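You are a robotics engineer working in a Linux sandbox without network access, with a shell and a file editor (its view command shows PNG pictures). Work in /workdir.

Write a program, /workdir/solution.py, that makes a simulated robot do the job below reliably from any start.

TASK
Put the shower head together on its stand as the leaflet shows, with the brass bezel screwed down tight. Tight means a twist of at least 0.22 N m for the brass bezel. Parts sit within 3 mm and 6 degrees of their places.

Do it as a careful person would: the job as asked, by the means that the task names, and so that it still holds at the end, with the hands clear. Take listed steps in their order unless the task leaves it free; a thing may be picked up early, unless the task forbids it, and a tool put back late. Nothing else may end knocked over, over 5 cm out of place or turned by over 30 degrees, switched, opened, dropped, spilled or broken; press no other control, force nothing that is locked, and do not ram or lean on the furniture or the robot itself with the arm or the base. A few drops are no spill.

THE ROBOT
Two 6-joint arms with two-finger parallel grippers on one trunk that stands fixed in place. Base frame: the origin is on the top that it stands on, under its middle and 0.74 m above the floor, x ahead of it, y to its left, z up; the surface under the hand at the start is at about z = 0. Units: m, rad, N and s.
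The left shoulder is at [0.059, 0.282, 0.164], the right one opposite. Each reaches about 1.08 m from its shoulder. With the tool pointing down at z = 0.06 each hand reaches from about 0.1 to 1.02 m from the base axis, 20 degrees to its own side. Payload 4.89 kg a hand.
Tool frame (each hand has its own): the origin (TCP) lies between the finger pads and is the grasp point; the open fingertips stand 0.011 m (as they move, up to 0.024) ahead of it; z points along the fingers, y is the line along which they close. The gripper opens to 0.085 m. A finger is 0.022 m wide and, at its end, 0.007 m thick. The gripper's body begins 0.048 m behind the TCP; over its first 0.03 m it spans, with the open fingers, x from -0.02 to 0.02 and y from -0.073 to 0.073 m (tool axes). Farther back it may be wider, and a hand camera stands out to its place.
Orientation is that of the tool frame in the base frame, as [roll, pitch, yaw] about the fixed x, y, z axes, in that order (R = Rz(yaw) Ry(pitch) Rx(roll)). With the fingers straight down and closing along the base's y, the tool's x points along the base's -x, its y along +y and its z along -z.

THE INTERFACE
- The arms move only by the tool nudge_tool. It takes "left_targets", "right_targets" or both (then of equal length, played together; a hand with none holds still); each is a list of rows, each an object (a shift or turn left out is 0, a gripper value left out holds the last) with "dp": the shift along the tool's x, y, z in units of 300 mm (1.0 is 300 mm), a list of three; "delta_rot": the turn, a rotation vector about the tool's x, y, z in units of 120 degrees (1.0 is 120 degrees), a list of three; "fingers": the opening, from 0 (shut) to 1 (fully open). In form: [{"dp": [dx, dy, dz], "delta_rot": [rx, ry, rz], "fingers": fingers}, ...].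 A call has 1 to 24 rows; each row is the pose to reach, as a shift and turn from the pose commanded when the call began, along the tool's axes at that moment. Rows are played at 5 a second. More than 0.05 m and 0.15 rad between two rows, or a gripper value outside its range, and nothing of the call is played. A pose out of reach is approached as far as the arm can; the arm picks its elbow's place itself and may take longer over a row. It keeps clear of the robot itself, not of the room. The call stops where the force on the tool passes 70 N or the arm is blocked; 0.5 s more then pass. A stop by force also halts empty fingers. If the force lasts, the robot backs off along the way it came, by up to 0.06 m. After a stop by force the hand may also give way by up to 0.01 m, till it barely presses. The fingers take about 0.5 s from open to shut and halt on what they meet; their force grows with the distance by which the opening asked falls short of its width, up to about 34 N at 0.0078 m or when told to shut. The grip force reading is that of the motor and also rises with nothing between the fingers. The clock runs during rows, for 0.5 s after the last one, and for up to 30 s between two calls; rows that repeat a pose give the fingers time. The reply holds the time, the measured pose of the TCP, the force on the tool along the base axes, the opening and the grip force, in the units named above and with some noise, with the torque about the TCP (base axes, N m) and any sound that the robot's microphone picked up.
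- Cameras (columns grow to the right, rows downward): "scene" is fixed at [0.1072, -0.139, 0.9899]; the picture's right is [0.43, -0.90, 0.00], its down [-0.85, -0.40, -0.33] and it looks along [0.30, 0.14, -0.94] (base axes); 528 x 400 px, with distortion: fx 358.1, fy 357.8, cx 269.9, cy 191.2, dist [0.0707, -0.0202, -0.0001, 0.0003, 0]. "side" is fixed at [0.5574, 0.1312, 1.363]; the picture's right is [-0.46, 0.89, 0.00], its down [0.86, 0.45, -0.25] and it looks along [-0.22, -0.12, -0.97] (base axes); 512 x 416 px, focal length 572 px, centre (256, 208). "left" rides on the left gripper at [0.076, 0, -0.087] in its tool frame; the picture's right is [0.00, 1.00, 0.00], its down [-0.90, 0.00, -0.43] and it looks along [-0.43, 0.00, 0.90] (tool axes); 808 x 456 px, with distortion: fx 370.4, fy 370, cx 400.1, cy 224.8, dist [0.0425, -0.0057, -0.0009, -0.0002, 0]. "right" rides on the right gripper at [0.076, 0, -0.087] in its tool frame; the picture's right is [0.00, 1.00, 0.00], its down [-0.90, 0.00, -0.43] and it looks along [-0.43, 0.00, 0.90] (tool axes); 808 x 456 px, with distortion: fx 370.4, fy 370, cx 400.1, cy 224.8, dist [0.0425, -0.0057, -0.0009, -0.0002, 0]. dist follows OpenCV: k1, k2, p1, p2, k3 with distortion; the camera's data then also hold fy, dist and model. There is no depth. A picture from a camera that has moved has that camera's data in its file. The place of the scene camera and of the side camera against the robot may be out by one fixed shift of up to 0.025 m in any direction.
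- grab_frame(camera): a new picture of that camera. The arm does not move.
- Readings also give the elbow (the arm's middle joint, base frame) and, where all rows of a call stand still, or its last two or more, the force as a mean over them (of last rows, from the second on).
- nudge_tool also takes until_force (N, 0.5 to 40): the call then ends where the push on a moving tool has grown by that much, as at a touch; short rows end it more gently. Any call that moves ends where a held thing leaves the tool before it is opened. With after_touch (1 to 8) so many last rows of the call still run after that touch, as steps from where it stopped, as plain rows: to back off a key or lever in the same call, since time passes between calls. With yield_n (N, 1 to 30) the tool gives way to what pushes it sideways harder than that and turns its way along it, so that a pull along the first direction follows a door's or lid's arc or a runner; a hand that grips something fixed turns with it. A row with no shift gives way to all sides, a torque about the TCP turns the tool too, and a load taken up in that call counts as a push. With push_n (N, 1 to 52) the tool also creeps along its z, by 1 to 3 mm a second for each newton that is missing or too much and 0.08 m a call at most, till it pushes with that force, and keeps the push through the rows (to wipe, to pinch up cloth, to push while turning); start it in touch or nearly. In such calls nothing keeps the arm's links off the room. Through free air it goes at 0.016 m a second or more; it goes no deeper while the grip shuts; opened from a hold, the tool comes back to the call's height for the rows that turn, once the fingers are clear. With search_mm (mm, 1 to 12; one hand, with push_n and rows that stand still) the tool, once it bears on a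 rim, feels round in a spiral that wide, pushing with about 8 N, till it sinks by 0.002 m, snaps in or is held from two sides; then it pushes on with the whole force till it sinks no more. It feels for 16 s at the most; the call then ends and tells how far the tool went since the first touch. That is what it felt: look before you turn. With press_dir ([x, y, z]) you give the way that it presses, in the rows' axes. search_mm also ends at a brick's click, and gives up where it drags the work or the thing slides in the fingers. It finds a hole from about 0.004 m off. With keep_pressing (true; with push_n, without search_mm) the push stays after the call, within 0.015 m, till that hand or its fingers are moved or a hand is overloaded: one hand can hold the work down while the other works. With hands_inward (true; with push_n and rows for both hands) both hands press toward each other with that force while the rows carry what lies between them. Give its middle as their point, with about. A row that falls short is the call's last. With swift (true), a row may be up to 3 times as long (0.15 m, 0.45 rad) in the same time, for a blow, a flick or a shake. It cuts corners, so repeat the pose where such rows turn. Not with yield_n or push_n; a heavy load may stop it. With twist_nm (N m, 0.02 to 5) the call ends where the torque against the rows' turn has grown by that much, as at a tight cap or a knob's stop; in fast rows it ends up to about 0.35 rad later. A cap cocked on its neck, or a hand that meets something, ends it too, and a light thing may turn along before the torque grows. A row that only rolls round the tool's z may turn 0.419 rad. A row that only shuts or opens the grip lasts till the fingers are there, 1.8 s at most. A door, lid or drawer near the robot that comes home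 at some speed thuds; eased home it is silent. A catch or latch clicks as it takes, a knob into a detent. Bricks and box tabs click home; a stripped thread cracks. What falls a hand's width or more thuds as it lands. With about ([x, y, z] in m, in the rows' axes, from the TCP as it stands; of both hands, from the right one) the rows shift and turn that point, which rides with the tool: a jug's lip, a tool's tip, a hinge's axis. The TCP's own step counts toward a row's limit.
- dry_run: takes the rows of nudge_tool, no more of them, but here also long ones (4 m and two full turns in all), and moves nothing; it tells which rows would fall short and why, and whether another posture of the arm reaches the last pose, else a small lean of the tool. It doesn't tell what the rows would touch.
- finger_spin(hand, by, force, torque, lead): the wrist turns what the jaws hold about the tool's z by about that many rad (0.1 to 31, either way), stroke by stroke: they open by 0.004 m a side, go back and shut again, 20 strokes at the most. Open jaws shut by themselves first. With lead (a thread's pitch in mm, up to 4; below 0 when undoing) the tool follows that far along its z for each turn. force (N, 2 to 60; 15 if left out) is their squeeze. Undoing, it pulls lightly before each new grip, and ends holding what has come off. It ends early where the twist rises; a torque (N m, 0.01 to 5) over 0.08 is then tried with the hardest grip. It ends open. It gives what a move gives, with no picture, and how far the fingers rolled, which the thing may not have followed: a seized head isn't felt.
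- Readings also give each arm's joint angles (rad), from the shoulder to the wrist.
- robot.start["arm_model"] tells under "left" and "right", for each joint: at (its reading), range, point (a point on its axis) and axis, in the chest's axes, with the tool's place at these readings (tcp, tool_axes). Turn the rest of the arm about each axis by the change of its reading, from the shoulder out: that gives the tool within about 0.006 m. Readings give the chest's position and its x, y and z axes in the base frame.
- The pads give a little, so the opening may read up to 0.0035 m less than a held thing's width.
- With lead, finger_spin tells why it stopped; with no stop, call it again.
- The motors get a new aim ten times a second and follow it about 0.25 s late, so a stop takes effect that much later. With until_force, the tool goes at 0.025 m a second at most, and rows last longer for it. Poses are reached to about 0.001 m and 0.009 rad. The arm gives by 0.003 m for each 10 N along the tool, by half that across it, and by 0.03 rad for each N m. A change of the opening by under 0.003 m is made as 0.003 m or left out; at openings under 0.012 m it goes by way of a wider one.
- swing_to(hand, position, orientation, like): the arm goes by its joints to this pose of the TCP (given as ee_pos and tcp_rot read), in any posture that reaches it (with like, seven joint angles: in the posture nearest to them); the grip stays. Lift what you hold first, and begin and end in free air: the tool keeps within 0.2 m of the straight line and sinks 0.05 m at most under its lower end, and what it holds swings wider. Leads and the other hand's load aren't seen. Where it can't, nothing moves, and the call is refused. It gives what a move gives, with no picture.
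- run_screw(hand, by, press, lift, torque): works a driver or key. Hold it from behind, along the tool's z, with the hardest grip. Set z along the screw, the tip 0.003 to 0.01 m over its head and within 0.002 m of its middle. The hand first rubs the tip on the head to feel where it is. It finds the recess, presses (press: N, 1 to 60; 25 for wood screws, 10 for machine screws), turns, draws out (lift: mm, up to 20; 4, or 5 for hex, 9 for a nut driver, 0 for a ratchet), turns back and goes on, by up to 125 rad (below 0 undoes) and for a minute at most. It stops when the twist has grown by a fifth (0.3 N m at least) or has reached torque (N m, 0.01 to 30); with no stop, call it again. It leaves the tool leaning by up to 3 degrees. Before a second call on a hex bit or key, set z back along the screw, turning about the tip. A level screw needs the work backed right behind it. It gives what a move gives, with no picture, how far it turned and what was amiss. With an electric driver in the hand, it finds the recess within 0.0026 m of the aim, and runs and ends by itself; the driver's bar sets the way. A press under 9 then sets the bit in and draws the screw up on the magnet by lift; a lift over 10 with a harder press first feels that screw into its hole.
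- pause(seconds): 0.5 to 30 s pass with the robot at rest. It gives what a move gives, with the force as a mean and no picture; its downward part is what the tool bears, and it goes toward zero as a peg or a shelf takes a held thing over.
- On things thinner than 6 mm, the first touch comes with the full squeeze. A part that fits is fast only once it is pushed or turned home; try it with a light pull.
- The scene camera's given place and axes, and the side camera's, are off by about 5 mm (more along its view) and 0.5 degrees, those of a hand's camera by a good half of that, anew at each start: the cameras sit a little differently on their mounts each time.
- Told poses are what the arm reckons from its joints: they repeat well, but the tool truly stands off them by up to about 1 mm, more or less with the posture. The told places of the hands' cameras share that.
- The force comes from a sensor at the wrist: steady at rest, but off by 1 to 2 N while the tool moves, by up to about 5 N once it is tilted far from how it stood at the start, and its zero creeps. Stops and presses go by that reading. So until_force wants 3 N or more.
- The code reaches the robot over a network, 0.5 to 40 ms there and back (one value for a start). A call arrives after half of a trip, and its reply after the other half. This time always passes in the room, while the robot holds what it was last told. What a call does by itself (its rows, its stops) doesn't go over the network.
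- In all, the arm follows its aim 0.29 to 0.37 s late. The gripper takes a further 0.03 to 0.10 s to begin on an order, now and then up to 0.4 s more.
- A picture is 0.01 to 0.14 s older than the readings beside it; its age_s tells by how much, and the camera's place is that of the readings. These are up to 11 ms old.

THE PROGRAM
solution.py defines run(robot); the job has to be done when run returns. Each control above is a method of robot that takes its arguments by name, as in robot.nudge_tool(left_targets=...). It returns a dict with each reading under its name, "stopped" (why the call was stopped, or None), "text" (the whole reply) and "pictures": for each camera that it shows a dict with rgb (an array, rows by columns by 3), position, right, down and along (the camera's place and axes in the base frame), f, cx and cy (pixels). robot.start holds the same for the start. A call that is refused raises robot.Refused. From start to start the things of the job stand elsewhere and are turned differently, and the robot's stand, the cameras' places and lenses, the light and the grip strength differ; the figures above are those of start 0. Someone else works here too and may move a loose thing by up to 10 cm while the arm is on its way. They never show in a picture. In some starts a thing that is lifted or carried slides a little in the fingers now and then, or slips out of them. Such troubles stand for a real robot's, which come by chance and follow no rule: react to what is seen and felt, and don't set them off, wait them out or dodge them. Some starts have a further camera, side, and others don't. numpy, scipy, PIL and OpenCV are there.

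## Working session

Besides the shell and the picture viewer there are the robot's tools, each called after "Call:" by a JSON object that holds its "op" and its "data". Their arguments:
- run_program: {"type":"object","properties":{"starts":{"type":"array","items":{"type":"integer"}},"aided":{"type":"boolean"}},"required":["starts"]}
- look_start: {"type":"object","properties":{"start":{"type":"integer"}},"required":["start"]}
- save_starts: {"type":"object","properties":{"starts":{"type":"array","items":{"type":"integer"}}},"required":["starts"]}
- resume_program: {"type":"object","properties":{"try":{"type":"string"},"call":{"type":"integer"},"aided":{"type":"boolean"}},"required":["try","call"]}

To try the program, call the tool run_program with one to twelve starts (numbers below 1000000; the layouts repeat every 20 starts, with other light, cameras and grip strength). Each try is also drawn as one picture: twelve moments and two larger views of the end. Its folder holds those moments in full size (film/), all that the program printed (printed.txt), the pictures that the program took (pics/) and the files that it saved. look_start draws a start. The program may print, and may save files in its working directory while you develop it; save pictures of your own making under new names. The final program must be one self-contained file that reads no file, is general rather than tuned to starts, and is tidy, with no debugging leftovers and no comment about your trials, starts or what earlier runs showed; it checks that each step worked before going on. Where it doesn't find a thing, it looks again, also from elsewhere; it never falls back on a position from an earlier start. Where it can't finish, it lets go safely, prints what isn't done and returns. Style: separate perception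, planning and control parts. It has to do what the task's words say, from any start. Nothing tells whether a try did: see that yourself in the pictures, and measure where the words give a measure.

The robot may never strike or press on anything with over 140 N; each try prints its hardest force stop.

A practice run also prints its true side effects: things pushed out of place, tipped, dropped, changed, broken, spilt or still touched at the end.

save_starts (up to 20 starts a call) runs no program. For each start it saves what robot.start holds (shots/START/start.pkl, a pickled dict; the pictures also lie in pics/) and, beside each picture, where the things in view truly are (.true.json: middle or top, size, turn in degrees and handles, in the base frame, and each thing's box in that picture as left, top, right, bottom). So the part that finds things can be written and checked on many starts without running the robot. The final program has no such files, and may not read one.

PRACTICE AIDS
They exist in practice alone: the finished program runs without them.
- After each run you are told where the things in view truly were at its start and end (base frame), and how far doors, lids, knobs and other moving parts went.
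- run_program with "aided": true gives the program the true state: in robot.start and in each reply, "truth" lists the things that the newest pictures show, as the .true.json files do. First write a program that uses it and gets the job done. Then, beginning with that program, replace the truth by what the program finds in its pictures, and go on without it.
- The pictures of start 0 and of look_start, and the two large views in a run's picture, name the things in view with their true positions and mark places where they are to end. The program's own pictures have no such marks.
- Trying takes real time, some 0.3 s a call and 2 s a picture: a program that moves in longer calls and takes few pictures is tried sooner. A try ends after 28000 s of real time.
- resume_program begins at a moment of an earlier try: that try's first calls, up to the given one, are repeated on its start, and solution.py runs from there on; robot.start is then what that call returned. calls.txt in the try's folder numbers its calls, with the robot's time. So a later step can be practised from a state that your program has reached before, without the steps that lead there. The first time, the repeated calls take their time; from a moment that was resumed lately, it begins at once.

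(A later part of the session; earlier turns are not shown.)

```bash
cd /workdir; cat src/a_head.py src/b_perception.py
```

```text
"""Assemble the shower head on its stand: filter, swirl insert, nozzle plate, ring, bezel.

The file has four parts: the geometry of the things, perception (edge models fitted to
pictures of the hand cameras), planning (which hand, which attitude, which way) and control.
Units are m, rad, N and N m; places are in the base frame.
"""
from dataclasses import dataclass

import cv2
import numpy as np
from scipy.ndimage import maximum_filter
from scipy.optimize import least_squares
from scipy.spatial.transform import Rotation

# ======================================================================================
# Geometry
# ======================================================================================

MM = 0.001
UP = np.array([0.0, 0.0, 1.0])
FINGERS_DOWN = np.diag([-1.0, 1.0, -1.0])
MAT_Z = 10 * MM


@dataclass(frozen=True)
class Shape:
    """A round thing, in mm above the middle of its foot."""
    name: str
    circles: tuple            # edges: (radius, height, offset to the outline of a round wall)
    solids: tuple             # tubes: (inner radius, outer radius, bottom, top)
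    square: tuple = None      # a square edge: (half its side, height)
    channels: tuple = (1.0, 1.0, 1.0)   # weights of L, a and b in which its edges show

    @property
    def radius(self):
        return max(solid[1] for solid in self.solids) * MM

    @property
    def height(self):
        return max(solid[3] for solid in self.solids) * MM


STAND = Shape('stand', ((24.1, 21.6, 0), (30.2, 89.4, 0), (25.6, 104.1, 0)),
              ((0, 12, 23, 62), (0, 20, 62, 75), (22.4, 30, 80, 91), (23, 25.6, 91, 104)), (70, 16.1))
FILTER = Shape('filter screen', ((22, 3.8, 0), (19.2, 4, 0), (6.2, 15.8, 0)),
               ((0, 22, 0, 4), (0, 6.1, 4, 17)))
SWIRL = Shape('swirl insert', ((22, 1.7, 0), (10, 15.4, 0), (6.6, 14.8, 0)),
              ((6.5, 22, 0, 2), (6.5, 10, 2, 16)))
NOZZLE = Shape('nozzle plate', ((25.8, 6.1, 0), (21, 14.1, 0), (21.2, 6.6, 0)),
               ((0, 25.5, 3, 6.5), (0, 21, 6.5, 15)))
RING = Shape('sealing ring', ((28.15, 2.2, 1.7), (28.15, 2.2, -1.7)), ((26.3, 29.7, 0, 3.8),),
             channels=(0.0, 1.0, 0.0))
PUCK = Shape('holder of the ring', ((23.5, 11, 0),), ((0, 28, 0, 9), (0, 23.5, 9, 11)))
BEZEL = Shape('brass bezel', ((29.8, 12, 0), (28.2, 15, 0), (21.7, 14.9, 0)),
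              ((26, 30, 0, 13), (21.8, 28.1, 12, 15)))


def turn(vector):
    return Rotation.from_rotvec(vector).as_matrix()


def unit(vectors):
    return vectors / np.maximum(np.linalg.norm(vectors, axis=-1, keepdims=True), 1e-12)


def tilt_of(axis):
    """The level rotation vector that takes the vertical to this axis."""
    pivot = np.cross(UP, axis)[:2]
    return unit(pivot) * np.arctan2(np.linalg.norm(pivot), axis[2])


def pose_at(place, tilt=(0.0, 0.0), yaw=0.0):
    """A thing's pose: the middle of its foot, its tilt and its yaw, as six numbers."""
    return np.array([*place, *tilt, yaw], float)


def axes_of(poses):
    """The rotation matrix of one pose, or those of many."""
    return turn(poses[..., 3:] * [1, 1, 0]) @ turn(poses[..., 3:] * UP)


def placed(points, poses):
    """Points of a thing in the base frame, for one pose or many."""
    return points @ np.swapaxes(axes_of(poses), -1, -2) + poses[..., None, :3]


def tip_ahead(opening):
    """How far the fingertips stand ahead of the TCP; they swing on a link."""
    return np.sqrt(0.0575 ** 2 - (opening / 2 - 0.0055) ** 2) - 0.033


def box_corners(xs, ys, zs):
    return np.array([(x, y, z) for x in xs for y in ys for z in zs])


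# ======================================================================================
# Perception
# ======================================================================================

class View:
    """A picture of a hand camera, with the correction of the camera's mount."""

    def __init__(self, picture, tcp, axes, opening, mount):
        self.mount = mount
        self.lens = [picture[key] for key in ('f', 'fy', 'cx', 'cy', 'dist')]
        self.origin = np.array(picture['position'])
        left, _, right = np.linalg.svd(np.array([picture[k] for k in ('right', 'down', 'along')]).T)
        self.axes = left @ right
        self.rgb = np.asarray(picture['rgb'], np.float32) / 255
        self.lab = cv2.GaussianBlur(cv2.cvtColor(self.rgb, cv2.COLOR_RGB2Lab), (0, 0), 0.8)
        red, green, blue = cv2.split(np.log(cv2.GaussianBlur(self.rgb, (0, 0), 0.6) + 0.02))
        self.tint = np.dstack([green, red - green, blue - green])
        self.free = self._past_fingers(tcp, axes, opening)

    def _past_fingers(self, tcp, axes, opening):
        """The mask of the pixels that the hand's own fingers leave free."""
        free = np.zeros(self.rgb.shape[:2], np.uint8)
        free[3:-3, 3:-3] = 1
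        inner, tip = opening / 2, tip_ahead(opening)
        pad = box_corners((-0.012, 0.012), (inner, inner + 0.008), (tip, tip - 0.038))
        link = np.vstack([box_corners((-0.012, 0.012), (inner + 0.004, inner + 0.016), (tip - 0.018,)),
                          box_corners((-0.02, 0.016), (inner, 0.075), (-0.035, -0.05))])
        for solid in (pad, link):
            for side in (1, -1):
                corners = self.project(tcp + (solid * [1, side, 1]) @ axes.T)
                cv2.fillConvexPoly(free, cv2.convexHull(np.round(corners).astype(np.int32)), 0)
        return cv2.erode(free, np.ones((3, 3), np.uint8))

    def project(self, points, mount=None):
        mount = self.mount if mount is None else mount
        fx, fy, cx, cy, (k1, k2, p1, p2, k3) = self.lens
        seen = ((points - self.origin) @ self.axes - mount[:3]) @ turn(mount[3:])
        depth = np.maximum(seen[..., 2], 0.01)
        x, y = seen[..., 0] / depth, seen[..., 1] / depth
        r2 = np.minimum(x * x + y * y, 3.0)
        radial = 1 + r2 * (k1 + r2 * (k2 + r2 * k3))
        return np.stack([fx * (x * radial + 2 * p1 * x * y + p2 * (r2 + 2 * x * x)) + cx,
                         fy * (y * radial + 2 * p2 * x * y + p1 * (r2 + 2 * y * y)) + cy], -1)

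    def sees(self, points):
        return sample(self.free, self.project(points)) > 0

    def normals(self, points, tangents, mount=None):
        """The pixels of edge points, and the directions across the edge there."""
        pixels = self.project(points, mount)
        along = unit(self.project(points + 0.1 * MM * tangents, mount) - pixels)
        return pixels, along[..., ::-1] * [1, -1]


def sample(image, pixels):
    """The picture's values at these pixels; zero outside it."""
    flat = pixels.reshape(-1, 2).astype(np.float32)
    rows = np.vstack([flat, np.zeros((1024 - len(flat) % 1024, 2), np.float32)]).reshape(-1, 1024, 2)
    values = cv2.remap(image, rows, None, cv2.INTER_LINEAR).reshape(-1, *image.shape[2:])
    return values[:len(flat)].reshape(pixels.shape[:-1] + image.shape[2:])


def edge_field(image, valid, blur):
    """Per pixel, the doubled angle of the colour gradient as a vector; a clear edge has length 1."""
    smooth = cv2.GaussianBlur(image, (0, 0), blur)
    gx, gy = cv2.Sobel(smooth, cv2.CV_32F, 1, 0), cv2.Sobel(smooth, cv2.CV_32F, 0, 1)
    power = (gx * gx + gy * gy).sum(-1)
    scale = valid / (power + 12 * np.median(power[valid > 0]) + 1e-6)
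    return np.dstack([(gx * gx - gy * gy).sum(-1) * scale, (2 * gx * gy).sum(-1) * scale]).astype(np.float32)


def hidden(points, eye, shape, pose):
    """Which of the points the shape at this pose hides from the eye."""
    axes = axes_of(pose)
    points, eye = (points - pose[:3]) @ axes / MM, (eye - pose[:3]) @ axes / MM
    slope = (eye - points)[:, :2] / np.maximum(eye[2] - points[:, 2:], 1.0)
    covered = np.zeros(len(points), bool)
    for inner, outer, bottom, top in shape.solids:
        for height in np.linspace(bottom, top, 6):
            rise = height - points[:, 2]
            radius = np.linalg.norm(points[:, :2] + slope * rise[:, None], axis=1)
            covered |= (rise > 1.8) & (radius > inner - 0.3) & (radius < outer + 0.3)
    return covered


def edges_of(shape, eye):
    """Points and tangents along the shape's edges, in its own frame, as seen from the eye."""
    points, tangents = [], []
    for radius, height, wall in shape.circles:
        angle = np.linspace(0, 2 * np.pi, int(20 + 2.5 * radius), endpoint=False)
        outward = np.stack([np.cos(angle), np.sin(angle), 0 * angle], 1)
        line, along = (radius * outward + height * UP) * MM, np.cross(UP, outward)
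        points.append(line + wall * MM * unit(np.cross(along, eye - line)))
        tangents.append(along)
    if shape.square:
        half, height = shape.square
        side = np.array([(half, y, height) for y in np.linspace(-0.9, 0.9, 36) * half]) * MM
        for quarter in (turn(k * np.pi / 2 * UP) for k in range(4)):
            points.append(side @ quarter.T)
            tangents.append(np.tile(quarter[:, 1], (len(side), 1)))
    return np.vstack(points), np.vstack(tangents)


def visible_edges(view, shape, pose, others=()):
    """Those edges that neither the shape, the other things nor the fingers hide."""
    points, tangents = edges_of(shape, (view.origin - pose[:3]) @ axes_of(pose))
    world = placed(points, pose)
    keep = view.sees(world)
    for thing in ((shape, pose), *others):
        keep &= ~hidden(world, view.origin, *thing)
    return points[keep], tangents[keep]


def edge_agreement(view, field, edges, poses):
    """For each pose, how well the edges run along edges of the picture (1 at best)."""
    points, tangents = edges
    pixels, across = view.normals(placed(points, poses), tangents @ np.swapaxes(axes_of(poses), -1, -2))
    found = sample(field, pixels)
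    nx, ny = across[..., 0], across[..., 1]
    return (found[..., 0] * (nx * nx - ny * ny) + found[..., 1] * 2 * nx * ny).sum(-1) / max(len(points), 20)


def search_pose(views, shape, guess, spread, others=()):
    """The pose near the guess that agrees best with the pictures, by a shrinking random search."""
    rng = np.random.default_rng(0)
    fields = [edge_field(view.lab * np.float32(shape.channels), view.free, 1.0) for view in views]
    elite, best = None, guess
    for count in (2500, 600, 600, 600, 600):
        if elite is None:
            poses = guess + spread * rng.standard_normal((count, 6))
        else:
            a, b, c = elite[rng.integers(len(elite), size=(3, count))]
            poses = a + 0.5 * (b - c) + 0.05 * spread * rng.standard_normal((count, 6))
        poses[0] = best
        score = np.mean([edge_agreement(view, field, visible_edges(view, shape, best, others), poses)
                         for view, field in zip(views, fields)], 0)
        score -= 0.004 * (((poses - guess) / np.maximum(spread, 1e-9)) ** 2).sum(1)
        elite = poses[np.argsort(-score)[:20]]
        best = elite[0]
    return best


def match_edges(view, shape, pose, reach, others=()):
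    """For the visible edge points, the nearest clear edge of the picture within reach (pixels)."""
    points, tangents = visible_edges(view, shape, pose, others)
    pixels, across = view.normals(placed(points, pose), tangents @ axes_of(pose).T)
    steps = np.arange(-reach - 1, reach + 1.01, 0.5)
    colours = sample(view.lab, pixels[:, None] + steps[:, None] * across[:, None]) * shape.channels
    slope = np.linalg.norm(colours[:, 2:] - colours[:, :-2], axis=2)
    before, middle, after, steps = slope[:, :-2], slope[:, 1:-1], slope[:, 2:], steps[2:-2]
    merit = ((middle >= before) & (middle > after)) * np.sqrt(middle) * np.exp(-(steps / reach) ** 2)
    pick = (np.arange(len(points)), merit.argmax(1))
    bend = np.minimum(before[pick] - 2 * middle[pick] + after[pick], -1e-6)
    offset = steps[pick[1]] + 0.25 * (before[pick] - after[pick]) / bend
    found = merit[pick] > 0.7
    return points[found], (pixels + offset[:, None] * across)[found], across[found]


def adjust(views, matches, guess, spread, start, mount_spread=np.zeros(6)):
    """The pose and the camera's mount that lay the edge points on their matches."""
    prior, scale = np.r_[guess, views[0].mount], np.r_[spread, mount_spread]
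    loose = scale > 0

    def values(z):
        full = prior.copy()
        full[loose] += z * scale[loose]
        return full[:6], full[6:]

    def misses(z):
        pose, mount = values(z)
        gaps = [((view.project(placed(points, pose), mount) - pixels) * across).sum(1)
                for view, (points, pixels, across) in zip(views, matches)]
        gaps = np.concatenate(gaps) / 0.6
        return np.r_[np.sign(gaps) * np.sqrt(np.log1p(gaps ** 2)), z]

    first = (np.r_[start, views[0].mount] - prior)[loose] / scale[loose]
    return values(least_squares(misses, first, max_nfev=40).x)


@dataclass
class Sighting:
    pose: np.ndarray
    quality: float


def measure(views, shape, guess, spread, others=()):
    """Fit the shape to the pictures; spread tells how far each number of the guess may be out."""
    spread = np.asarray(spread, float)
    pose = search_pose(views, shape, guess, spread, others)
    for reach in (2.5, 1.5):
        matches = [match_edges(view, shape, pose, reach, others) for view in views]
        pose, _ = adjust(views, matches, guess, spread, pose)
    fields = [edge_field(view.lab * np.float32(shape.channels), view.free, 0.6) for view in views]
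    quality = np.mean([edge_agreement(view, field, visible_edges(view, shape, pose, others), pose)
                       for view, field in zip(views, fields)])
    return Sighting(pose, float(quality))


def calibrate(views, stand):
    """The stand's pose and the camera's mount, from pictures taken all round the stand."""
    spread = np.array([0.004, 0.004, 0.003, 0, 0, 0.02])
    poses = [measure([view], STAND, stand, spread).pose for view in views]
    matches = [match_edges(view, STAND, pose, 2.0) for view, pose in zip(views, poses)]
    spread, mount_spread = np.array([0.01, 0.01, 0.0005, 0, 0, 0.05]), np.repeat([0.003, 0.005], 3)
    pose = stand
    for _ in range(3):
        pose, mount = adjust(views, matches, stand, spread, pose, mount_spread)
        for view in views:
            view.mount = mount
        matches = [match_edges(view, STAND, pose, 1.5) for view in views]
    return pose, mount


def ramp(value, low, high):
    return np.clip((value - low) / (high - low), 0.0, 1.0)


def likeness(view, shape, pose, others=()):
    """How well the colours at this pose suit the shape, from 0 to 1."""
    angle = np.linspace(0, 2 * np.pi, 72, endpoint=False)
    outward = np.stack([np.cos(angle), np.sin(angle), 0 * angle], 1)

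    def band(radius, height):
        points = placed((radius * outward + height * UP) * MM, pose)
        keep = view.sees(points)
        for thing in ((shape, pose), *others):
            keep &= ~hidden(points, view.origin, *thing)
        return sample(view.tint, view.project(points[keep])) if keep.sum() >= 8 else np.full((1, 3), np.nan)

    def tint(radius, height):
        return np.median(band(radius, height), 0)

    def ripple(radius, height, count):
        """How strongly the light goes up and down so many times round a circle, wherever it is centred."""
        centres = box_corners(np.arange(-4, 5), np.arange(-4, 5), (height,))[:, None]
        light = sample(view.tint, view.project(placed((radius * outward + centres) * MM, pose)))[..., 0]
        spectrum = np.abs(np.fft.rfft(light)) * 2 / len(angle)
        return spectrum[:, count] - spectrum[:, [count - 3, count - 2, count + 2, count + 3]].mean(1)

    def grey(colour):
        """Bare metal and grey plastic take on some of the warm or cool colour around them."""
        warmth, stain = colour @ [0, 0.55, -0.83], colour @ [0, 0.83, 0.55]
        return ramp(abs(warmth - 0.02), 0.3, 0.19) * ramp(abs(stain), 0.2, 0.12)

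    if shape is STAND:
        score = ramp(-tint(20, 21)[2], 0.1, 0.3) * grey(tint(55, 17) - [0, -0.06, 0.07])
    elif shape is RING:
        score = ramp(tint(28, 3) @ [0, 1, 0.5], 0.08, 0.2)
    elif shape is SWIRL:
        score = ramp(tint(16, 3) @ [0, -1, 1], 0.4, 0.55)
    elif shape is BEZEL:
        top, hole = tint(25, 15), tint(10, 15)
        score = np.maximum(ramp(hole[2] - top[2], 0.1, 0.3), ramp(top[0] - hole[0], 0.3, 0.6))
    elif shape is NOZZLE:
        score = ramp(np.max(ripple(11, 15, 12) + ripple(16.5, 15, 18)), 0.015, 0.06) * grey(tint(13, 15))
    else:
        score = ramp(tint(3, 16)[0] - tint(30, 0)[0], -0.1, 0.3) * grey(tint(13, 4))
    return float(np.nan_to_num(score))


def table_grid(x_limits, y_limits, step, height):
    x, y = np.meshgrid(np.arange(*x_limits, step), np.arange(*y_limits, step), indexing='ij')
    return np.stack([x, y, np.full_like(x, height)], -1)


def find_mat(views):
    """The limits in x and in y of the teal mat, or None."""
    grid = table_grid((0.05, 0.8), (-0.7, 0.7), 4 * MM, MAT_Z)
    teal = np.zeros(grid.shape[:2], np.uint8)
    for view in views:
        _, red, blue = cv2.split(sample(cv2.blur(view.tint, (5, 5)), view.project(grid)))
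        teal |= view.sees(grid) & (red < -0.04) & (blue - red > 0.08) & (blue - red < 0.5)
    count, labels, stats, _ = cv2.connectedComponentsWithStats(cv2.morphologyEx(teal, cv2.MORPH_OPEN, np.ones((5, 5))))
    if count < 2 or stats[1:, cv2.CC_STAT_AREA].max() < 3000:
        return None
    mat = labels == 1 + stats[1:, cv2.CC_STAT_AREA].argmax()
    rows, columns = mat.sum(1), mat.sum(0)
    xs, ys = grid[rows > 0.35 * rows.max(), 0, 0], grid[0, columns > 0.35 * columns.max(), 1]
    return (xs[0], xs[-1]), (ys[0], ys[-1])


def spot(view, shape, x_limits, y_limits, height, others=()):
    """The places in this part of the table that look most like the shape, the best first."""
    step = max(0.005 * (view.origin[2] - height), 1.2 * MM)
    grid = table_grid(x_limits, y_limits, step, height)
    inside = view.sees(grid + shape.height / 2 * UP)
    field = edge_field(view.lab * np.float32(shape.channels), view.free, 1.0)
    points, tangents = (part[::5] for part in edges_of(shape, UP))
    yaws = np.radians(np.arange(-40, 50, 10)) if shape.square else [0.0]
    scores = np.zeros((len(yaws), *inside.shape))
    for score, yaw in zip(scores, yaws):
        poses = np.c_[grid[inside], np.tile([0, 0, yaw], (inside.sum(), 1))]
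        score[inside] = np.concatenate([edge_agreement(view, field, (points, tangents), chunk)
                                        for chunk in np.array_split(poses, 16)])
    best = scores.max(0)
    peaks = np.argwhere((best == maximum_filter(best, 7)) & (best > 0.12))
    found = []
    for i, j in sorted(peaks, key=lambda peak: -best[tuple(peak)])[:25]:
        pose = pose_at(grid[i, j], yaw=yaws[scores[:, i, j].argmax()])
        agreement = edge_agreement(view, field, visible_edges(view, shape, pose, others), pose)
        found.append(Sighting(pose, min(agreement, best[i, j] + 0.2) * likeness(view, shape, pose, others)))
    return sorted(found, key=lambda sighting: -sighting.quality)


def find_parts(views, parts, layout):
    """The rough poses of those parts that the pictures show, by shape; no two share a place."""
    x_limits = (0.08, layout.x_limits[1] + 0.03)
    y_limits = (layout.y_limits[0] - 0.15, layout.y_limits[1] + 0.15)
    stand = [(STAND, layout.stand)]
    sightings = [(sighting, part.shape) for part in parts for view in views
                 for sighting in spot(view, part.shape, x_limits, y_limits, part.store_z, stand)[:4]]
    found = {}
    for sighting, shape in sorted(sightings, key=lambda entry: -entry[0].quality):
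        taken = any(np.linalg.norm(sighting.pose[:2] - pose[:2]) < 0.03 for pose in (layout.stand, *found.values()))
        if sighting.quality > (0.3 if shape is NOZZLE else 0.5) and shape not in found and not taken:
            found[shape] = sighting.pose
    return found
```

```bash
cd /workdir; cat src/c_planning.py
```

```text
# ======================================================================================
# Planning
# ======================================================================================

FULLY_OPEN = 0.085
TRAVEL_Z = 0.18          # the TCP passes over everything on the mat at this height
LOOK_BACK = 0.048        # the last look at a part is taken from this far above its grip
RING_LEAN = np.radians(35)
RING_OPENING = 9 * MM
BOSS_RADIUS, BOSS_TOP = 23.5 * MM, 11 * MM
PLATE_TOP, HEAD_TOP = 0.028, 0.127


@dataclass(frozen=True)
class Part:
    shape: Shape
    width: float          # the opening of a good grip
    grip_height: float    # of the fingertips above the part's foot
    seat_z: float         # of the foot, when the part has been put on
    store_z: float = MAT_Z


PARTS = (Part(FILTER, 0.0121, 7 * MM, 0.0960),
         Part(SWIRL, 0.0201, 9.5 * MM, 0.0997),
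         Part(NOZZLE, 0.0420, 7.5 * MM, 0.1110),
         Part(RING, 0.0053, 0.0, 0.1020, store_z=0.019),
         Part(BEZEL, 0.0590, 5.5 * MM, 0.1120))


def attitude(yaw=0.0, tilt=(0.0, 0.0)):
    return axes_of(pose_at((0, 0, 0), tilt, yaw)) @ FINGERS_DOWN


def yaw_and_tilt(axes):
    tilt = tilt_of(-axes[:, 2])
    level = turn([*-tilt, 0]) @ axes @ FINGERS_DOWN
    return np.arctan2(level[1, 0], level[0, 0]), tilt


def between(start, end, step, turn_step=0.14):
    """Tool poses on the straight way from start to end; the yaw never passes the wrist's stop."""
    (yaw0, tilt0), (yaw1, tilt1) = yaw_and_tilt(start[1]), yaw_and_tilt(end[1])
    shift, swing = end[0] - start[0], abs(yaw1 - yaw0) + np.linalg.norm(tilt1 - tilt0)
    count = max(1, int(np.ceil(max(np.linalg.norm(shift) / step, swing / turn_step))))
    return [(start[0] + k * shift, attitude(yaw0 + k * (yaw1 - yaw0), tilt0 + k * (tilt1 - tilt0)))
            for k in np.arange(1, count + 1) / count]


def raised(tool, by):
    return tool[0] + by * UP, tool[1]


def at_travel_height(tool):
    return raised(tool, max(TRAVEL_Z - tool[0][2], 0.0))


@dataclass(frozen=True)
class Hold:
    """How a part sits in a hand: its foot and its axis in the tool frame."""
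    foot: np.ndarray
    axis: np.ndarray

    @classmethod
    def of(cls, pose, tool):
        tcp, axes = tool
        return cls((pose[:3] - tcp) @ axes, axes_of(pose)[:, 2] @ axes)

    def pose(self, tool):
        """Where the part is when the tool stands so."""
        tcp, axes = tool
        return pose_at(tcp + axes @ self.foot, tilt_of(axes @ self.axis))

    def tool(self, pose, yaw):
        """Where the tool has to stand for the part to have this pose."""
        axes = attitude(yaw, pose[3:5]) @ turn([*tilt_of(-self.axis), 0]).T
        return pose[:3] - axes @ self.foot, axes


def wall_hold(side, lean, radius, height, opening=RING_OPENING):
    """A grip across the ring's wall, the inner pad's edge at this radius and height of the ring."""
    up = np.array([0, -side * np.sin(lean), -np.cos(lean)])
    out = np.array([0, side * np.cos(lean), -np.sin(lean)])
    edge = np.array([0, -side * opening / 2, tip_ahead(opening)])
    return Hold(edge - radius * out - height * up, up)


def on_holder(ring):
    return ring[2] > 0.016 and np.linalg.norm(ring[3:5]) < 0.07 and ring[2] < 0.023


def holds_for(part, pose):
    """The ways to take the part. On its holder the ring can only be taken with a leaning hand."""
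    if part.shape is not RING:
        return [Hold((tip_ahead(part.width) + part.grip_height) * UP, -UP)]
    if on_holder(pose):
        return [wall_hold(side, RING_LEAN, BOSS_RADIUS, 2 * MM) for side in (1, -1)]
    return [wall_hold(side, 0.0, 22.2 * MM, 0.0) for side in (1, -1)]


def approach_opening(part):
    return RING_OPENING if part.shape is RING else part.width + 0.012


def hand_hull(opening):
    """Points on the surface of the fingers, the gripper and its camera, in the tool frame."""
    inner, tip = opening / 2, tip_ahead(opening)
    boxes = [((-0.011, 0.011), (inner, inner + 0.007), (tip, tip - 0.02)),
             ((-0.014, 0.014), (inner, inner + 0.018), (tip - 0.02, tip - 0.035)),
             ((-0.02, 0.02), (0, min(inner + 0.036, 0.073)), (tip - 0.035, -0.048)),
             ((-0.02, 0.02), (0, 0.073), (-0.048, -0.078)),
             ((-0.06, 0.045), (0, 0.045), (-0.078, -0.2)),
             ((0.045, 0.1), (0, 0.04), (-0.072, -0.115))]
    half = np.vstack([box_corners(*(np.linspace(a, b, 2 + int(abs(b - a) / 0.011)) for a, b in box))
                      for box in boxes])
    return np.vstack([half, half * [1, -1, 1]])


@dataclass
class Layout:
    """What is known of the table: the mat's limits, the stand and the loose things."""
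    x_limits: tuple
    y_limits: tuple
    stand: np.ndarray
    loose: dict

    def clearance(self, tool, opening, target=None):
        """The least distance from the hand to the stand, the leaflet and the other things."""
        points = tool[0] + hand_hull(opening) @ tool[1].T
        x, z = points[:, 0], points[:, 2]

        def beside(distance, top):
            return np.maximum(distance, z - top).min()

        local = (points - self.stand[:3]) @ axes_of(self.stand)
        gaps = [beside(np.abs(local[:, :2]).max(1) - 0.07, PLATE_TOP),
                beside(np.hypot(local[:, 0], local[:, 1]) - 0.031, HEAD_TOP),
                beside(0.94 * (self.x_limits[1] + 0.02 + 0.36 * z - x), 0.27)]
        gaps += [beside(np.linalg.norm(points[:, :2] - pose[:2], axis=1) - shape.radius, pose[2] + shape.height)
                 for shape, pose in self.loose.items() if shape is not target]
        return min(gaps)

    def sides_for(self, place):
        """The hands, the one on this place's side of the stand first."""
        return ('left', 'right') if place[1] > self.stand[1] / 2 else ('right', 'left')


def ranked_grasps(layout, part, pose):
    """The (hold, yaw) pairs that keep the hand off everything, the roomiest and plainest first."""
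    options = []
    for hold in holds_for(part, pose):
        for yaw in np.radians(np.arange(-135, 136, 15)):
            grip = hold.tool(pose, yaw)
            room = min(layout.clearance(grip, approach_opening(part), part.shape),
                       layout.clearance(raised(grip, LOOK_BACK), FULLY_OPEN, part.shape))
            if room > 0:
                options.append((min(room, 0.012) - 0.001 * abs(yaw), hold, yaw))
    return [(hold, yaw) for _, hold, yaw in sorted(options, key=lambda option: -option[0])]


def carry_way(hold, pose, yaw, stand, place_yaw):
    """The tool's poses from above the part, by its grip, to its place on the stand."""
    grip = hold.tool(pose, yaw)
    put = hold.tool(pose_at((*stand[:2], 0.105)), place_yaw)
    return [at_travel_height(grip), grip, at_travel_height(grip), at_travel_height(put), put]


def parking_pose(side):
    """Out of the other hand's way, with the whole mat in its camera's view."""
    return np.array([0.275, 0.33 if side == 'left' else -0.33, 0.52]), attitude(tilt=(0, 0.11))


def lookouts(layout):
    """Further places from which to look for a thing, which between them see round the stand."""
    x, y = np.mean(layout.x_limits), np.mean(layout.y_limits)
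    return [(np.array([x + dx, y + dy, 0.3]), attitude())
            for dy in (0.13, -0.13, 0.36, -0.36) for dx in (-0.08, 0.04)]
```

```bash
cd /workdir; cat src/d_control.py
```

```text
# ======================================================================================
# Control
# ======================================================================================

class Setback(Exception):
    """A step did not work out and may be tried again."""


class Hand:
    """One arm with its gripper and its camera."""

    def __init__(self, robot, side):
        self.robot, self.side = robot, side
        self.readings = dict(robot.start)
        self.mount = np.zeros(6)
        self.stand = None         # the stand's pose as this arm reckons it

    def read(self, name):
        return np.array(self.readings[f'{self.side}_{name}'])

    @property
    def tool(self):
        return self.read('ee_pos'), Rotation.from_euler('xyz', self.read('tcp_rot')).as_matrix()

    @property
    def opening(self):
        return float(self.read('opening'))

    @property
    def roll_room(self):
        """How far the wrist can still roll, forward and back."""
        return self.readings[f"{self.side} joints allow a turn about the tool's z of"]

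    @property
    def twist(self):
        """The torque with which a thing under the hand resists being screwed down."""
        return float(self.read('wrist_torque')[2])

    def steady_twist(self):
        twists = []
        for _ in range(3):
            self.play([{}])
            twists.append(self.twist)
        return float(np.median(twists))

    def look(self):
        picture = self.robot.grab_frame(camera=self.side)['pictures'][self.side]
        return View(picture, *self.tool, self.opening, self.mount)

    def rows_to(self, poses):
        tcp, axes = self.tool
        return [{'dp': ((place - tcp) @ axes / 0.3).tolist(),
                 'delta_rot': (Rotation.from_matrix(axes.T @ turned).as_rotvec() / np.radians(120)).tolist()}
                for place, turned in poses]

    def can_follow(self, poses):
        path = [step for start, end in zip([self.tool, *poses], poses) for step in between(start, end, 1.0, 1.5)]
        try:
            reply = self.robot.dry_run(**{f'{self.side}_targets': self.rows_to(path)})
        except self.robot.Refused:
            return False
        return not reply.get(f'{self.side} hand would fall short')

    def play(self, rows, **options):
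        """Play the rows; tells why they were stopped, or None."""
        try:
            self.readings.update(self.robot.nudge_tool(**{f'{self.side}_targets': rows}, **options))
        except self.robot.Refused as refusal:
            raise Setback(f'the {self.side} arm refused a move: {refusal}') from refusal
        return self.readings['stopped']

    def feel(self, tool, force=None, step=0.004, **options):
        """Go straight toward this pose; tells why the hand stopped before it, or None."""
        if force:
            options['until_force'] = force
        for _ in range(6):
            path = between(self.tool, tool, step)
            stopped = self.play(self.rows_to(path[:24]), **options)
            if stopped or len(path) <= 24:
                break
        return stopped

    def move(self, tool, step=0.046, force=None):
        stopped = self.feel(tool, force, step)
        if stopped or np.linalg.norm(self.tool[0] - tool[0]) > 0.006:
            raise Setback(f'the {self.side} hand did not get through: {stopped or "out of reach"}')

    def shift(self, by, force=None, step=0.002):
        """Shift by this vector; with a force, tells whether something was touched on the way."""
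        tcp, axes = self.tool
        return self.feel((tcp + by, axes), force, step) is not None

    def settle(self, tool):
        """Correct the small error that a move leaves."""
        for _ in range(5):
            tcp, axes = self.tool
            miss, twist = (tcp - tool[0]) @ axes, Rotation.from_matrix(axes.T @ tool[1]).as_rotvec()
            if np.linalg.norm(miss * [1, 1, 0.3]) < 0.45 * MM and np.linalg.norm(twist[:2]) < 0.008:
                break
            self.move((tcp + 0.7 * (tool[0] - tcp), tool[1]))

    def rise(self):
        if self.tool[0][2] < TRAVEL_Z - 0.01:
            self.move(at_travel_height(self.tool))

    def travel(self, tool):
        """Go to this pose, over the top of everything unless it is close by."""
        tcp, axes = self.tool
        if np.linalg.norm((tcp - tool[0])[:2]) > 0.015 or np.abs(axes - tool[1]).max() > 0.15:
            self.rise()
            if tool[0][2] < TRAVEL_Z - 0.03:
                self.move(at_travel_height(tool))
        self.move(tool)

    def park(self):
        if np.linalg.norm(self.tool[0] - parking_pose(self.side)[0]) > 0.01:
            self.travel(parking_pose(self.side))

    def grip(self, opening):
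        return self.play([{'fingers': float(np.clip(opening / FULLY_OPEN, 0, 1))}])

    def roll(self, angle, step=0.41, **options):
        """Roll about the tool's z; tells how far the wrist went."""
        before = self.read('joint angles')[6]
        count = int(np.clip(np.ceil(abs(angle) / step), 1, 24))
        angle = np.clip(angle, -count * step, count * step)
        self.play([{'delta_rot': [0, 0, float(angle * k / count / np.radians(120))]} for k in range(1, count + 1)],
                  **options)
        return self.read('joint angles')[6] - before


LOOSE_SPREAD = (0.004, 0.004, 0.004, 0.13, 0.13, 0)
HELD_SPREAD = (0.002, 0.002, 0.002, 0.05, 0.05, 0)
SEATED_SPREAD = (0.001, 0.001, 0.003, 0.08, 0.08, 0)
THREAD_PITCH, THREAD_TURNS = 2 * MM, 3.0
GOAL_TWIST = 0.36
PAST = 0.3 * MM


class Job:
    """The steps of the leaflet, each with its check."""

    def __init__(self, robot):
        self.hands = {side: Hand(robot, side) for side in ('left', 'right')}
        self.layout = None

    # ---- finding things

    def overview(self):
        for hand in self.hands.values():
            hand.park()
        return [hand.look() for hand in self.hands.values()]

    def further_views(self):
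        for tool in lookouts(self.layout):
            hand = self.hands[self.layout.sides_for(tool[0])[0]]
            self.make_room_for(hand)
            if hand.can_follow([tool]):
                hand.travel(tool)
                yield hand.look()

    def make_room_for(self, hand):
        for other in self.hands.values():
            if other is not hand:
                other.park()

    def begin(self):
        """Lift the hands over the leaflet, find the mat and the stand, and check both cameras on it."""
        for hand in self.hands.values():
            hand.move(raised(hand.tool, max(0.42 - hand.tool[0][2], 0)))
        views = self.overview()
        limits = find_mat(views)
        if limits is None:
            raise Setback('the mat is not in view')
        found = [s for view in views for s in spot(view, STAND, *limits, MAT_Z)[:1]]
        stand = max(found, key=lambda sighting: sighting.quality).pose
        self.layout = Layout(*limits, stand, {})
        for hand in self.hands.values():
            self.make_room_for(hand)
            views = []
            for yaw in np.radians((-80, 0, 80)):
                hand.travel((np.array([*stand[:2], 0.165]), attitude(yaw)))
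                views.append(hand.look())
            stand, hand.mount = calibrate(views, stand)
            self.layout.stand = hand.stand = stand

    def search(self, part, wanted):
        """The rough pose of the part; the places of the other wanted parts are noted on the way."""
        views = self.overview()
        self.layout.loose = find_parts(views, wanted, self.layout)
        if part.shape not in self.layout.loose:
            for view in self.further_views():
                self.layout.loose.update(find_parts([view], wanted, self.layout))
                if part.shape in self.layout.loose:
                    break
            else:
                raise Setback('it is nowhere to be seen')
        return self.layout.loose[part.shape]

    # ---- taking a part

    def choose_grasp(self, part, pose):
        grasps = ranked_grasps(self.layout, part, pose)
        for side in self.layout.sides_for(pose):
            hand = self.hands[side]
            self.make_room_for(hand)
            up = [at_travel_height(hand.tool)]
            for hold, yaw in grasps:
                if not hand.can_follow(up + carry_way(hold, pose, yaw, hand.stand, yaw)[:3]):
                    continue
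                for place_yaw in sorted({yaw, 0.0, 0.8, -0.8, 1.6, -1.6}, key=lambda other: abs(other - yaw)):
                    if hand.can_follow(up + carry_way(hold, pose, yaw, hand.stand, place_yaw)):
                        return hand, hold, yaw, place_yaw
        raise Setback('no hand can get at it')

    def take(self, part, pose):
        """Look at the part from close by until it stays put, and grip it."""
        for _ in range(4):
            hand, hold, yaw, place_yaw = self.choose_grasp(part, pose)
            hand.travel(raised(hold.tool(pose, yaw), LOOK_BACK))
            view, stand = hand.look(), [(STAND, hand.stand)]
            seen = measure([view], part.shape, pose, LOOSE_SPREAD, stand)
            if seen.quality * likeness(view, part.shape, seen.pose, stand) < 0.56:
                raise Setback('it is no longer where it was seen')
            change, pose = seen.pose - pose, seen.pose
            if np.linalg.norm(change[:3]) < 0.006 and np.linalg.norm(change[3:5]) < 0.09:
                break
        if np.linalg.norm(pose[3:5]) < 0.04:
            pose[3:5] = 0
        hand.grip(approach_opening(part))
        if part.shape is RING:
            pose = self.pinch_ring(hand, hold, yaw, pose, view)
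        else:
            hand.move(raised(hold.tool(pose, yaw), 0.022))
            hand.move(hold.tool(pose, yaw), step=0.004, force=6)
            hand.grip(part.width - 0.008)
        self.check_grip(hand, part)
        return hand, Hold.of(pose, hand.tool), place_yaw

    @staticmethod
    def pinch_ring(hand, hold, yaw, ring, view):
        """Feel the inner finger onto the holder's boss, slide it over the boss's edge, and pinch."""
        side = -np.sign(hold.axis[1])
        holder = measure([view], PUCK, pose_at(ring[:3] - 0.009 * UP), (0.0015, 0.0015, 0.0002, 0, 0, 0)).pose
        edge, axes = wall_hold(side, RING_LEAN, BOSS_RADIUS, BOSS_TOP, hand.opening).tool(holder, yaw)
        lengthwise, across, along = (axes * [1, side, 1]).T
        out, offset = unit(across * [1, 1, 0]), ring[:3] - holder[:3]
        edge += (offset @ lengthwise) * lengthwise
        start = edge + (0.4 * (offset @ out) - 1.5 * MM) * across - 9 * MM * along, axes
        hand.move(start, step=0.02)
        hand.settle(start)
        if not hand.shift(14 * MM * along, force=3, step=0.6 * MM):
            raise Setback('the finger did not meet the holder')
        edge += along * (hand.tool[0] - edge)[2] / along[2]
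        hand.move((edge + PAST * across - 0.6 * MM * along, axes), step=MM)
        hand.move((edge + PAST * across + 0.6 * MM * along, axes), step=MM)
        hand.grip(0)
        return pose_at(holder[:3] + (offset @ lengthwise) * lengthwise + 2 * MM * out + 0.009 * UP)

    @staticmethod
    def check_grip(hand, part):
        if abs(hand.opening - part.width) > 0.003:
            raise Setback(f'the fingers stand at {hand.opening / MM:.1f} mm, so they do not hold it')

    # ---- putting a part on

    def carry(self, hand, part, hold, yaw):
        """Bring the part over the stand; tells how it sits in the hand there."""
        hand.move(at_travel_height(hand.tool), step=0.03)
        hand.move(hold.tool(pose_at((*hand.stand[:2], 0.15)), yaw), step=0.03)
        self.check_grip(hand, part)
        seen = measure([hand.look()], part.shape, hold.pose(hand.tool), HELD_SPREAD)
        if seen.quality < 0.35:
            raise Setback('it is not to be seen in the hand')
        return Hold.of(seen.pose, hand.tool)

    def lower(self, hand, part, hold, yaw):
        """Lower the part on the stand's axis until it rests; tells the height of its foot."""
        entry_z = 0.133 if part.shape in (RING, BEZEL) else 0.122
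        above = hold.tool(pose_at((*hand.stand[:2], entry_z)), yaw)
        hand.move(above, step=0.01)
        hand.settle(above)
        touched = hand.shift((part.seat_z - entry_z - 0.004) * UP, force=3 if part.shape is RING else 4,
                             step=0.001 if part.shape is RING else 0.002)
        self.check_grip(hand, part)
        if not touched:
            raise Setback('it met nothing on the stand')
        return hold.pose(hand.tool)[2]

    def set_down(self, hand, part, hold, yaw):
        """Lower the part until it rests at the height of its seat, and let it go."""
        for _ in range(3):
            hold = self.carry(hand, part, hold, yaw)
            z = self.lower(hand, part, hold, yaw)
            print(f'DBG {part.shape.name}: foot at {z:.4f}')
            if z < (0.128 if part.shape is RING else part.seat_z + 0.0018):
                hand.shift(MM * UP)
                hand.grip(0.013 if part.shape is RING else part.width + 0.006)
                return
        raise Setback('it does not go down to its seat')

    def inspect(self, hand, part, z):
        """The part's pose on the stand."""
        hand.shift(0.035 * UP, step=0.01)
        hand.grip(FULLY_OPEN)
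        hand.travel((np.array([*hand.stand[:2], 0.175]), attitude(yaw_and_tilt(hand.tool[1])[0])))
        others = [(STAND, hand.stand)] + [(NOZZLE, pose_at((*hand.stand[:2], 0.111)))] * (part.shape is RING)
        return measure([hand.look()], part.shape, pose_at((*hand.stand[:2], z)), SEATED_SPREAD, others)

    def screw_down(self, hand):
        """Turn the bezel home stroke by stroke: quickly while it runs free, slowly at the end."""
        start = np.array([*hand.stand[:2], 0.112 + 0.0055 + tip_ahead(0.059)])
        turned, squeeze = 0.0, 0.055

        def regrip():
            hand.grip(0.069)
            hand.roll(hand.roll_room[1] + 0.2)
            depth = THREAD_PITCH * min(turned / (2 * np.pi), THREAD_TURNS)
            hand.settle((start - depth * UP, attitude(yaw_and_tilt(hand.tool[1])[0])))
            hand.grip(squeeze)

        regrip()
        free = 2 * np.pi * THREAD_TURNS - 0.6
        while turned < free - 0.05:
            turned += hand.roll(min(hand.roll_room[0] - 0.1, free - turned), push_n=4, twist_nm=0.3)
            if hand.readings['stopped']:
                break
            if hand.roll_room[0] < 1.5:
                regrip()
        while turned < free + 2 * np.pi:
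            if hand.roll_room[0] < 1.3:
                regrip()
            turned += hand.roll(0.7, step=0.03, twist_nm=0.22)
            if not hand.readings['stopped']:
                continue
            for _ in range(26):
                turned += hand.roll(np.radians(1.0))
                if hand.twist > GOAL_TWIST and hand.steady_twist() > GOAL_TWIST:
                    print(f'DBG bezel: {turned / (2 * np.pi):.2f} turns, {hand.twist:.2f} N m')
                    hand.grip(0.07)
                    return
            squeeze = 0.05
            hand.grip(squeeze)
        raise Setback('it does not get tight')

    def put_on(self, part, wanted):
        hand, hold, yaw = self.take(part, self.search(part, wanted))
        hand.move(raised(hand.tool, 0.008), step=0.003)
        self.set_down(hand, part, hold, yaw)
        if part.shape is BEZEL:
            self.screw_down(hand)
        seen = self.inspect(hand, part, 0.106 if part.shape is BEZEL else part.seat_z)
        print('DBG   seen', part.shape.name, seen.quality, (seen.pose[:3] - [*hand.stand[:2], 0]) * 1e3, np.degrees(seen.pose[3:5]))

    def recover(self):
        for hand in self.hands.values():
            if hand.opening < FULLY_OPEN - 0.003:
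                hand.grip(hand.opening + 0.008)
                hand.rise()
                hand.grip(FULLY_OPEN)


def run(robot):
    job = Job(robot)
    job.begin()
    for index, part in enumerate(PARTS):
        for attempt in range(3):
            try:
                job.put_on(part, PARTS[index:])
                break
            except Setback as setback:
                print(f'SETBACK {part.shape.name}: {setback}')
                job.recover()
        else:
            break
    for hand in job.hands.values():
        hand.park()
```

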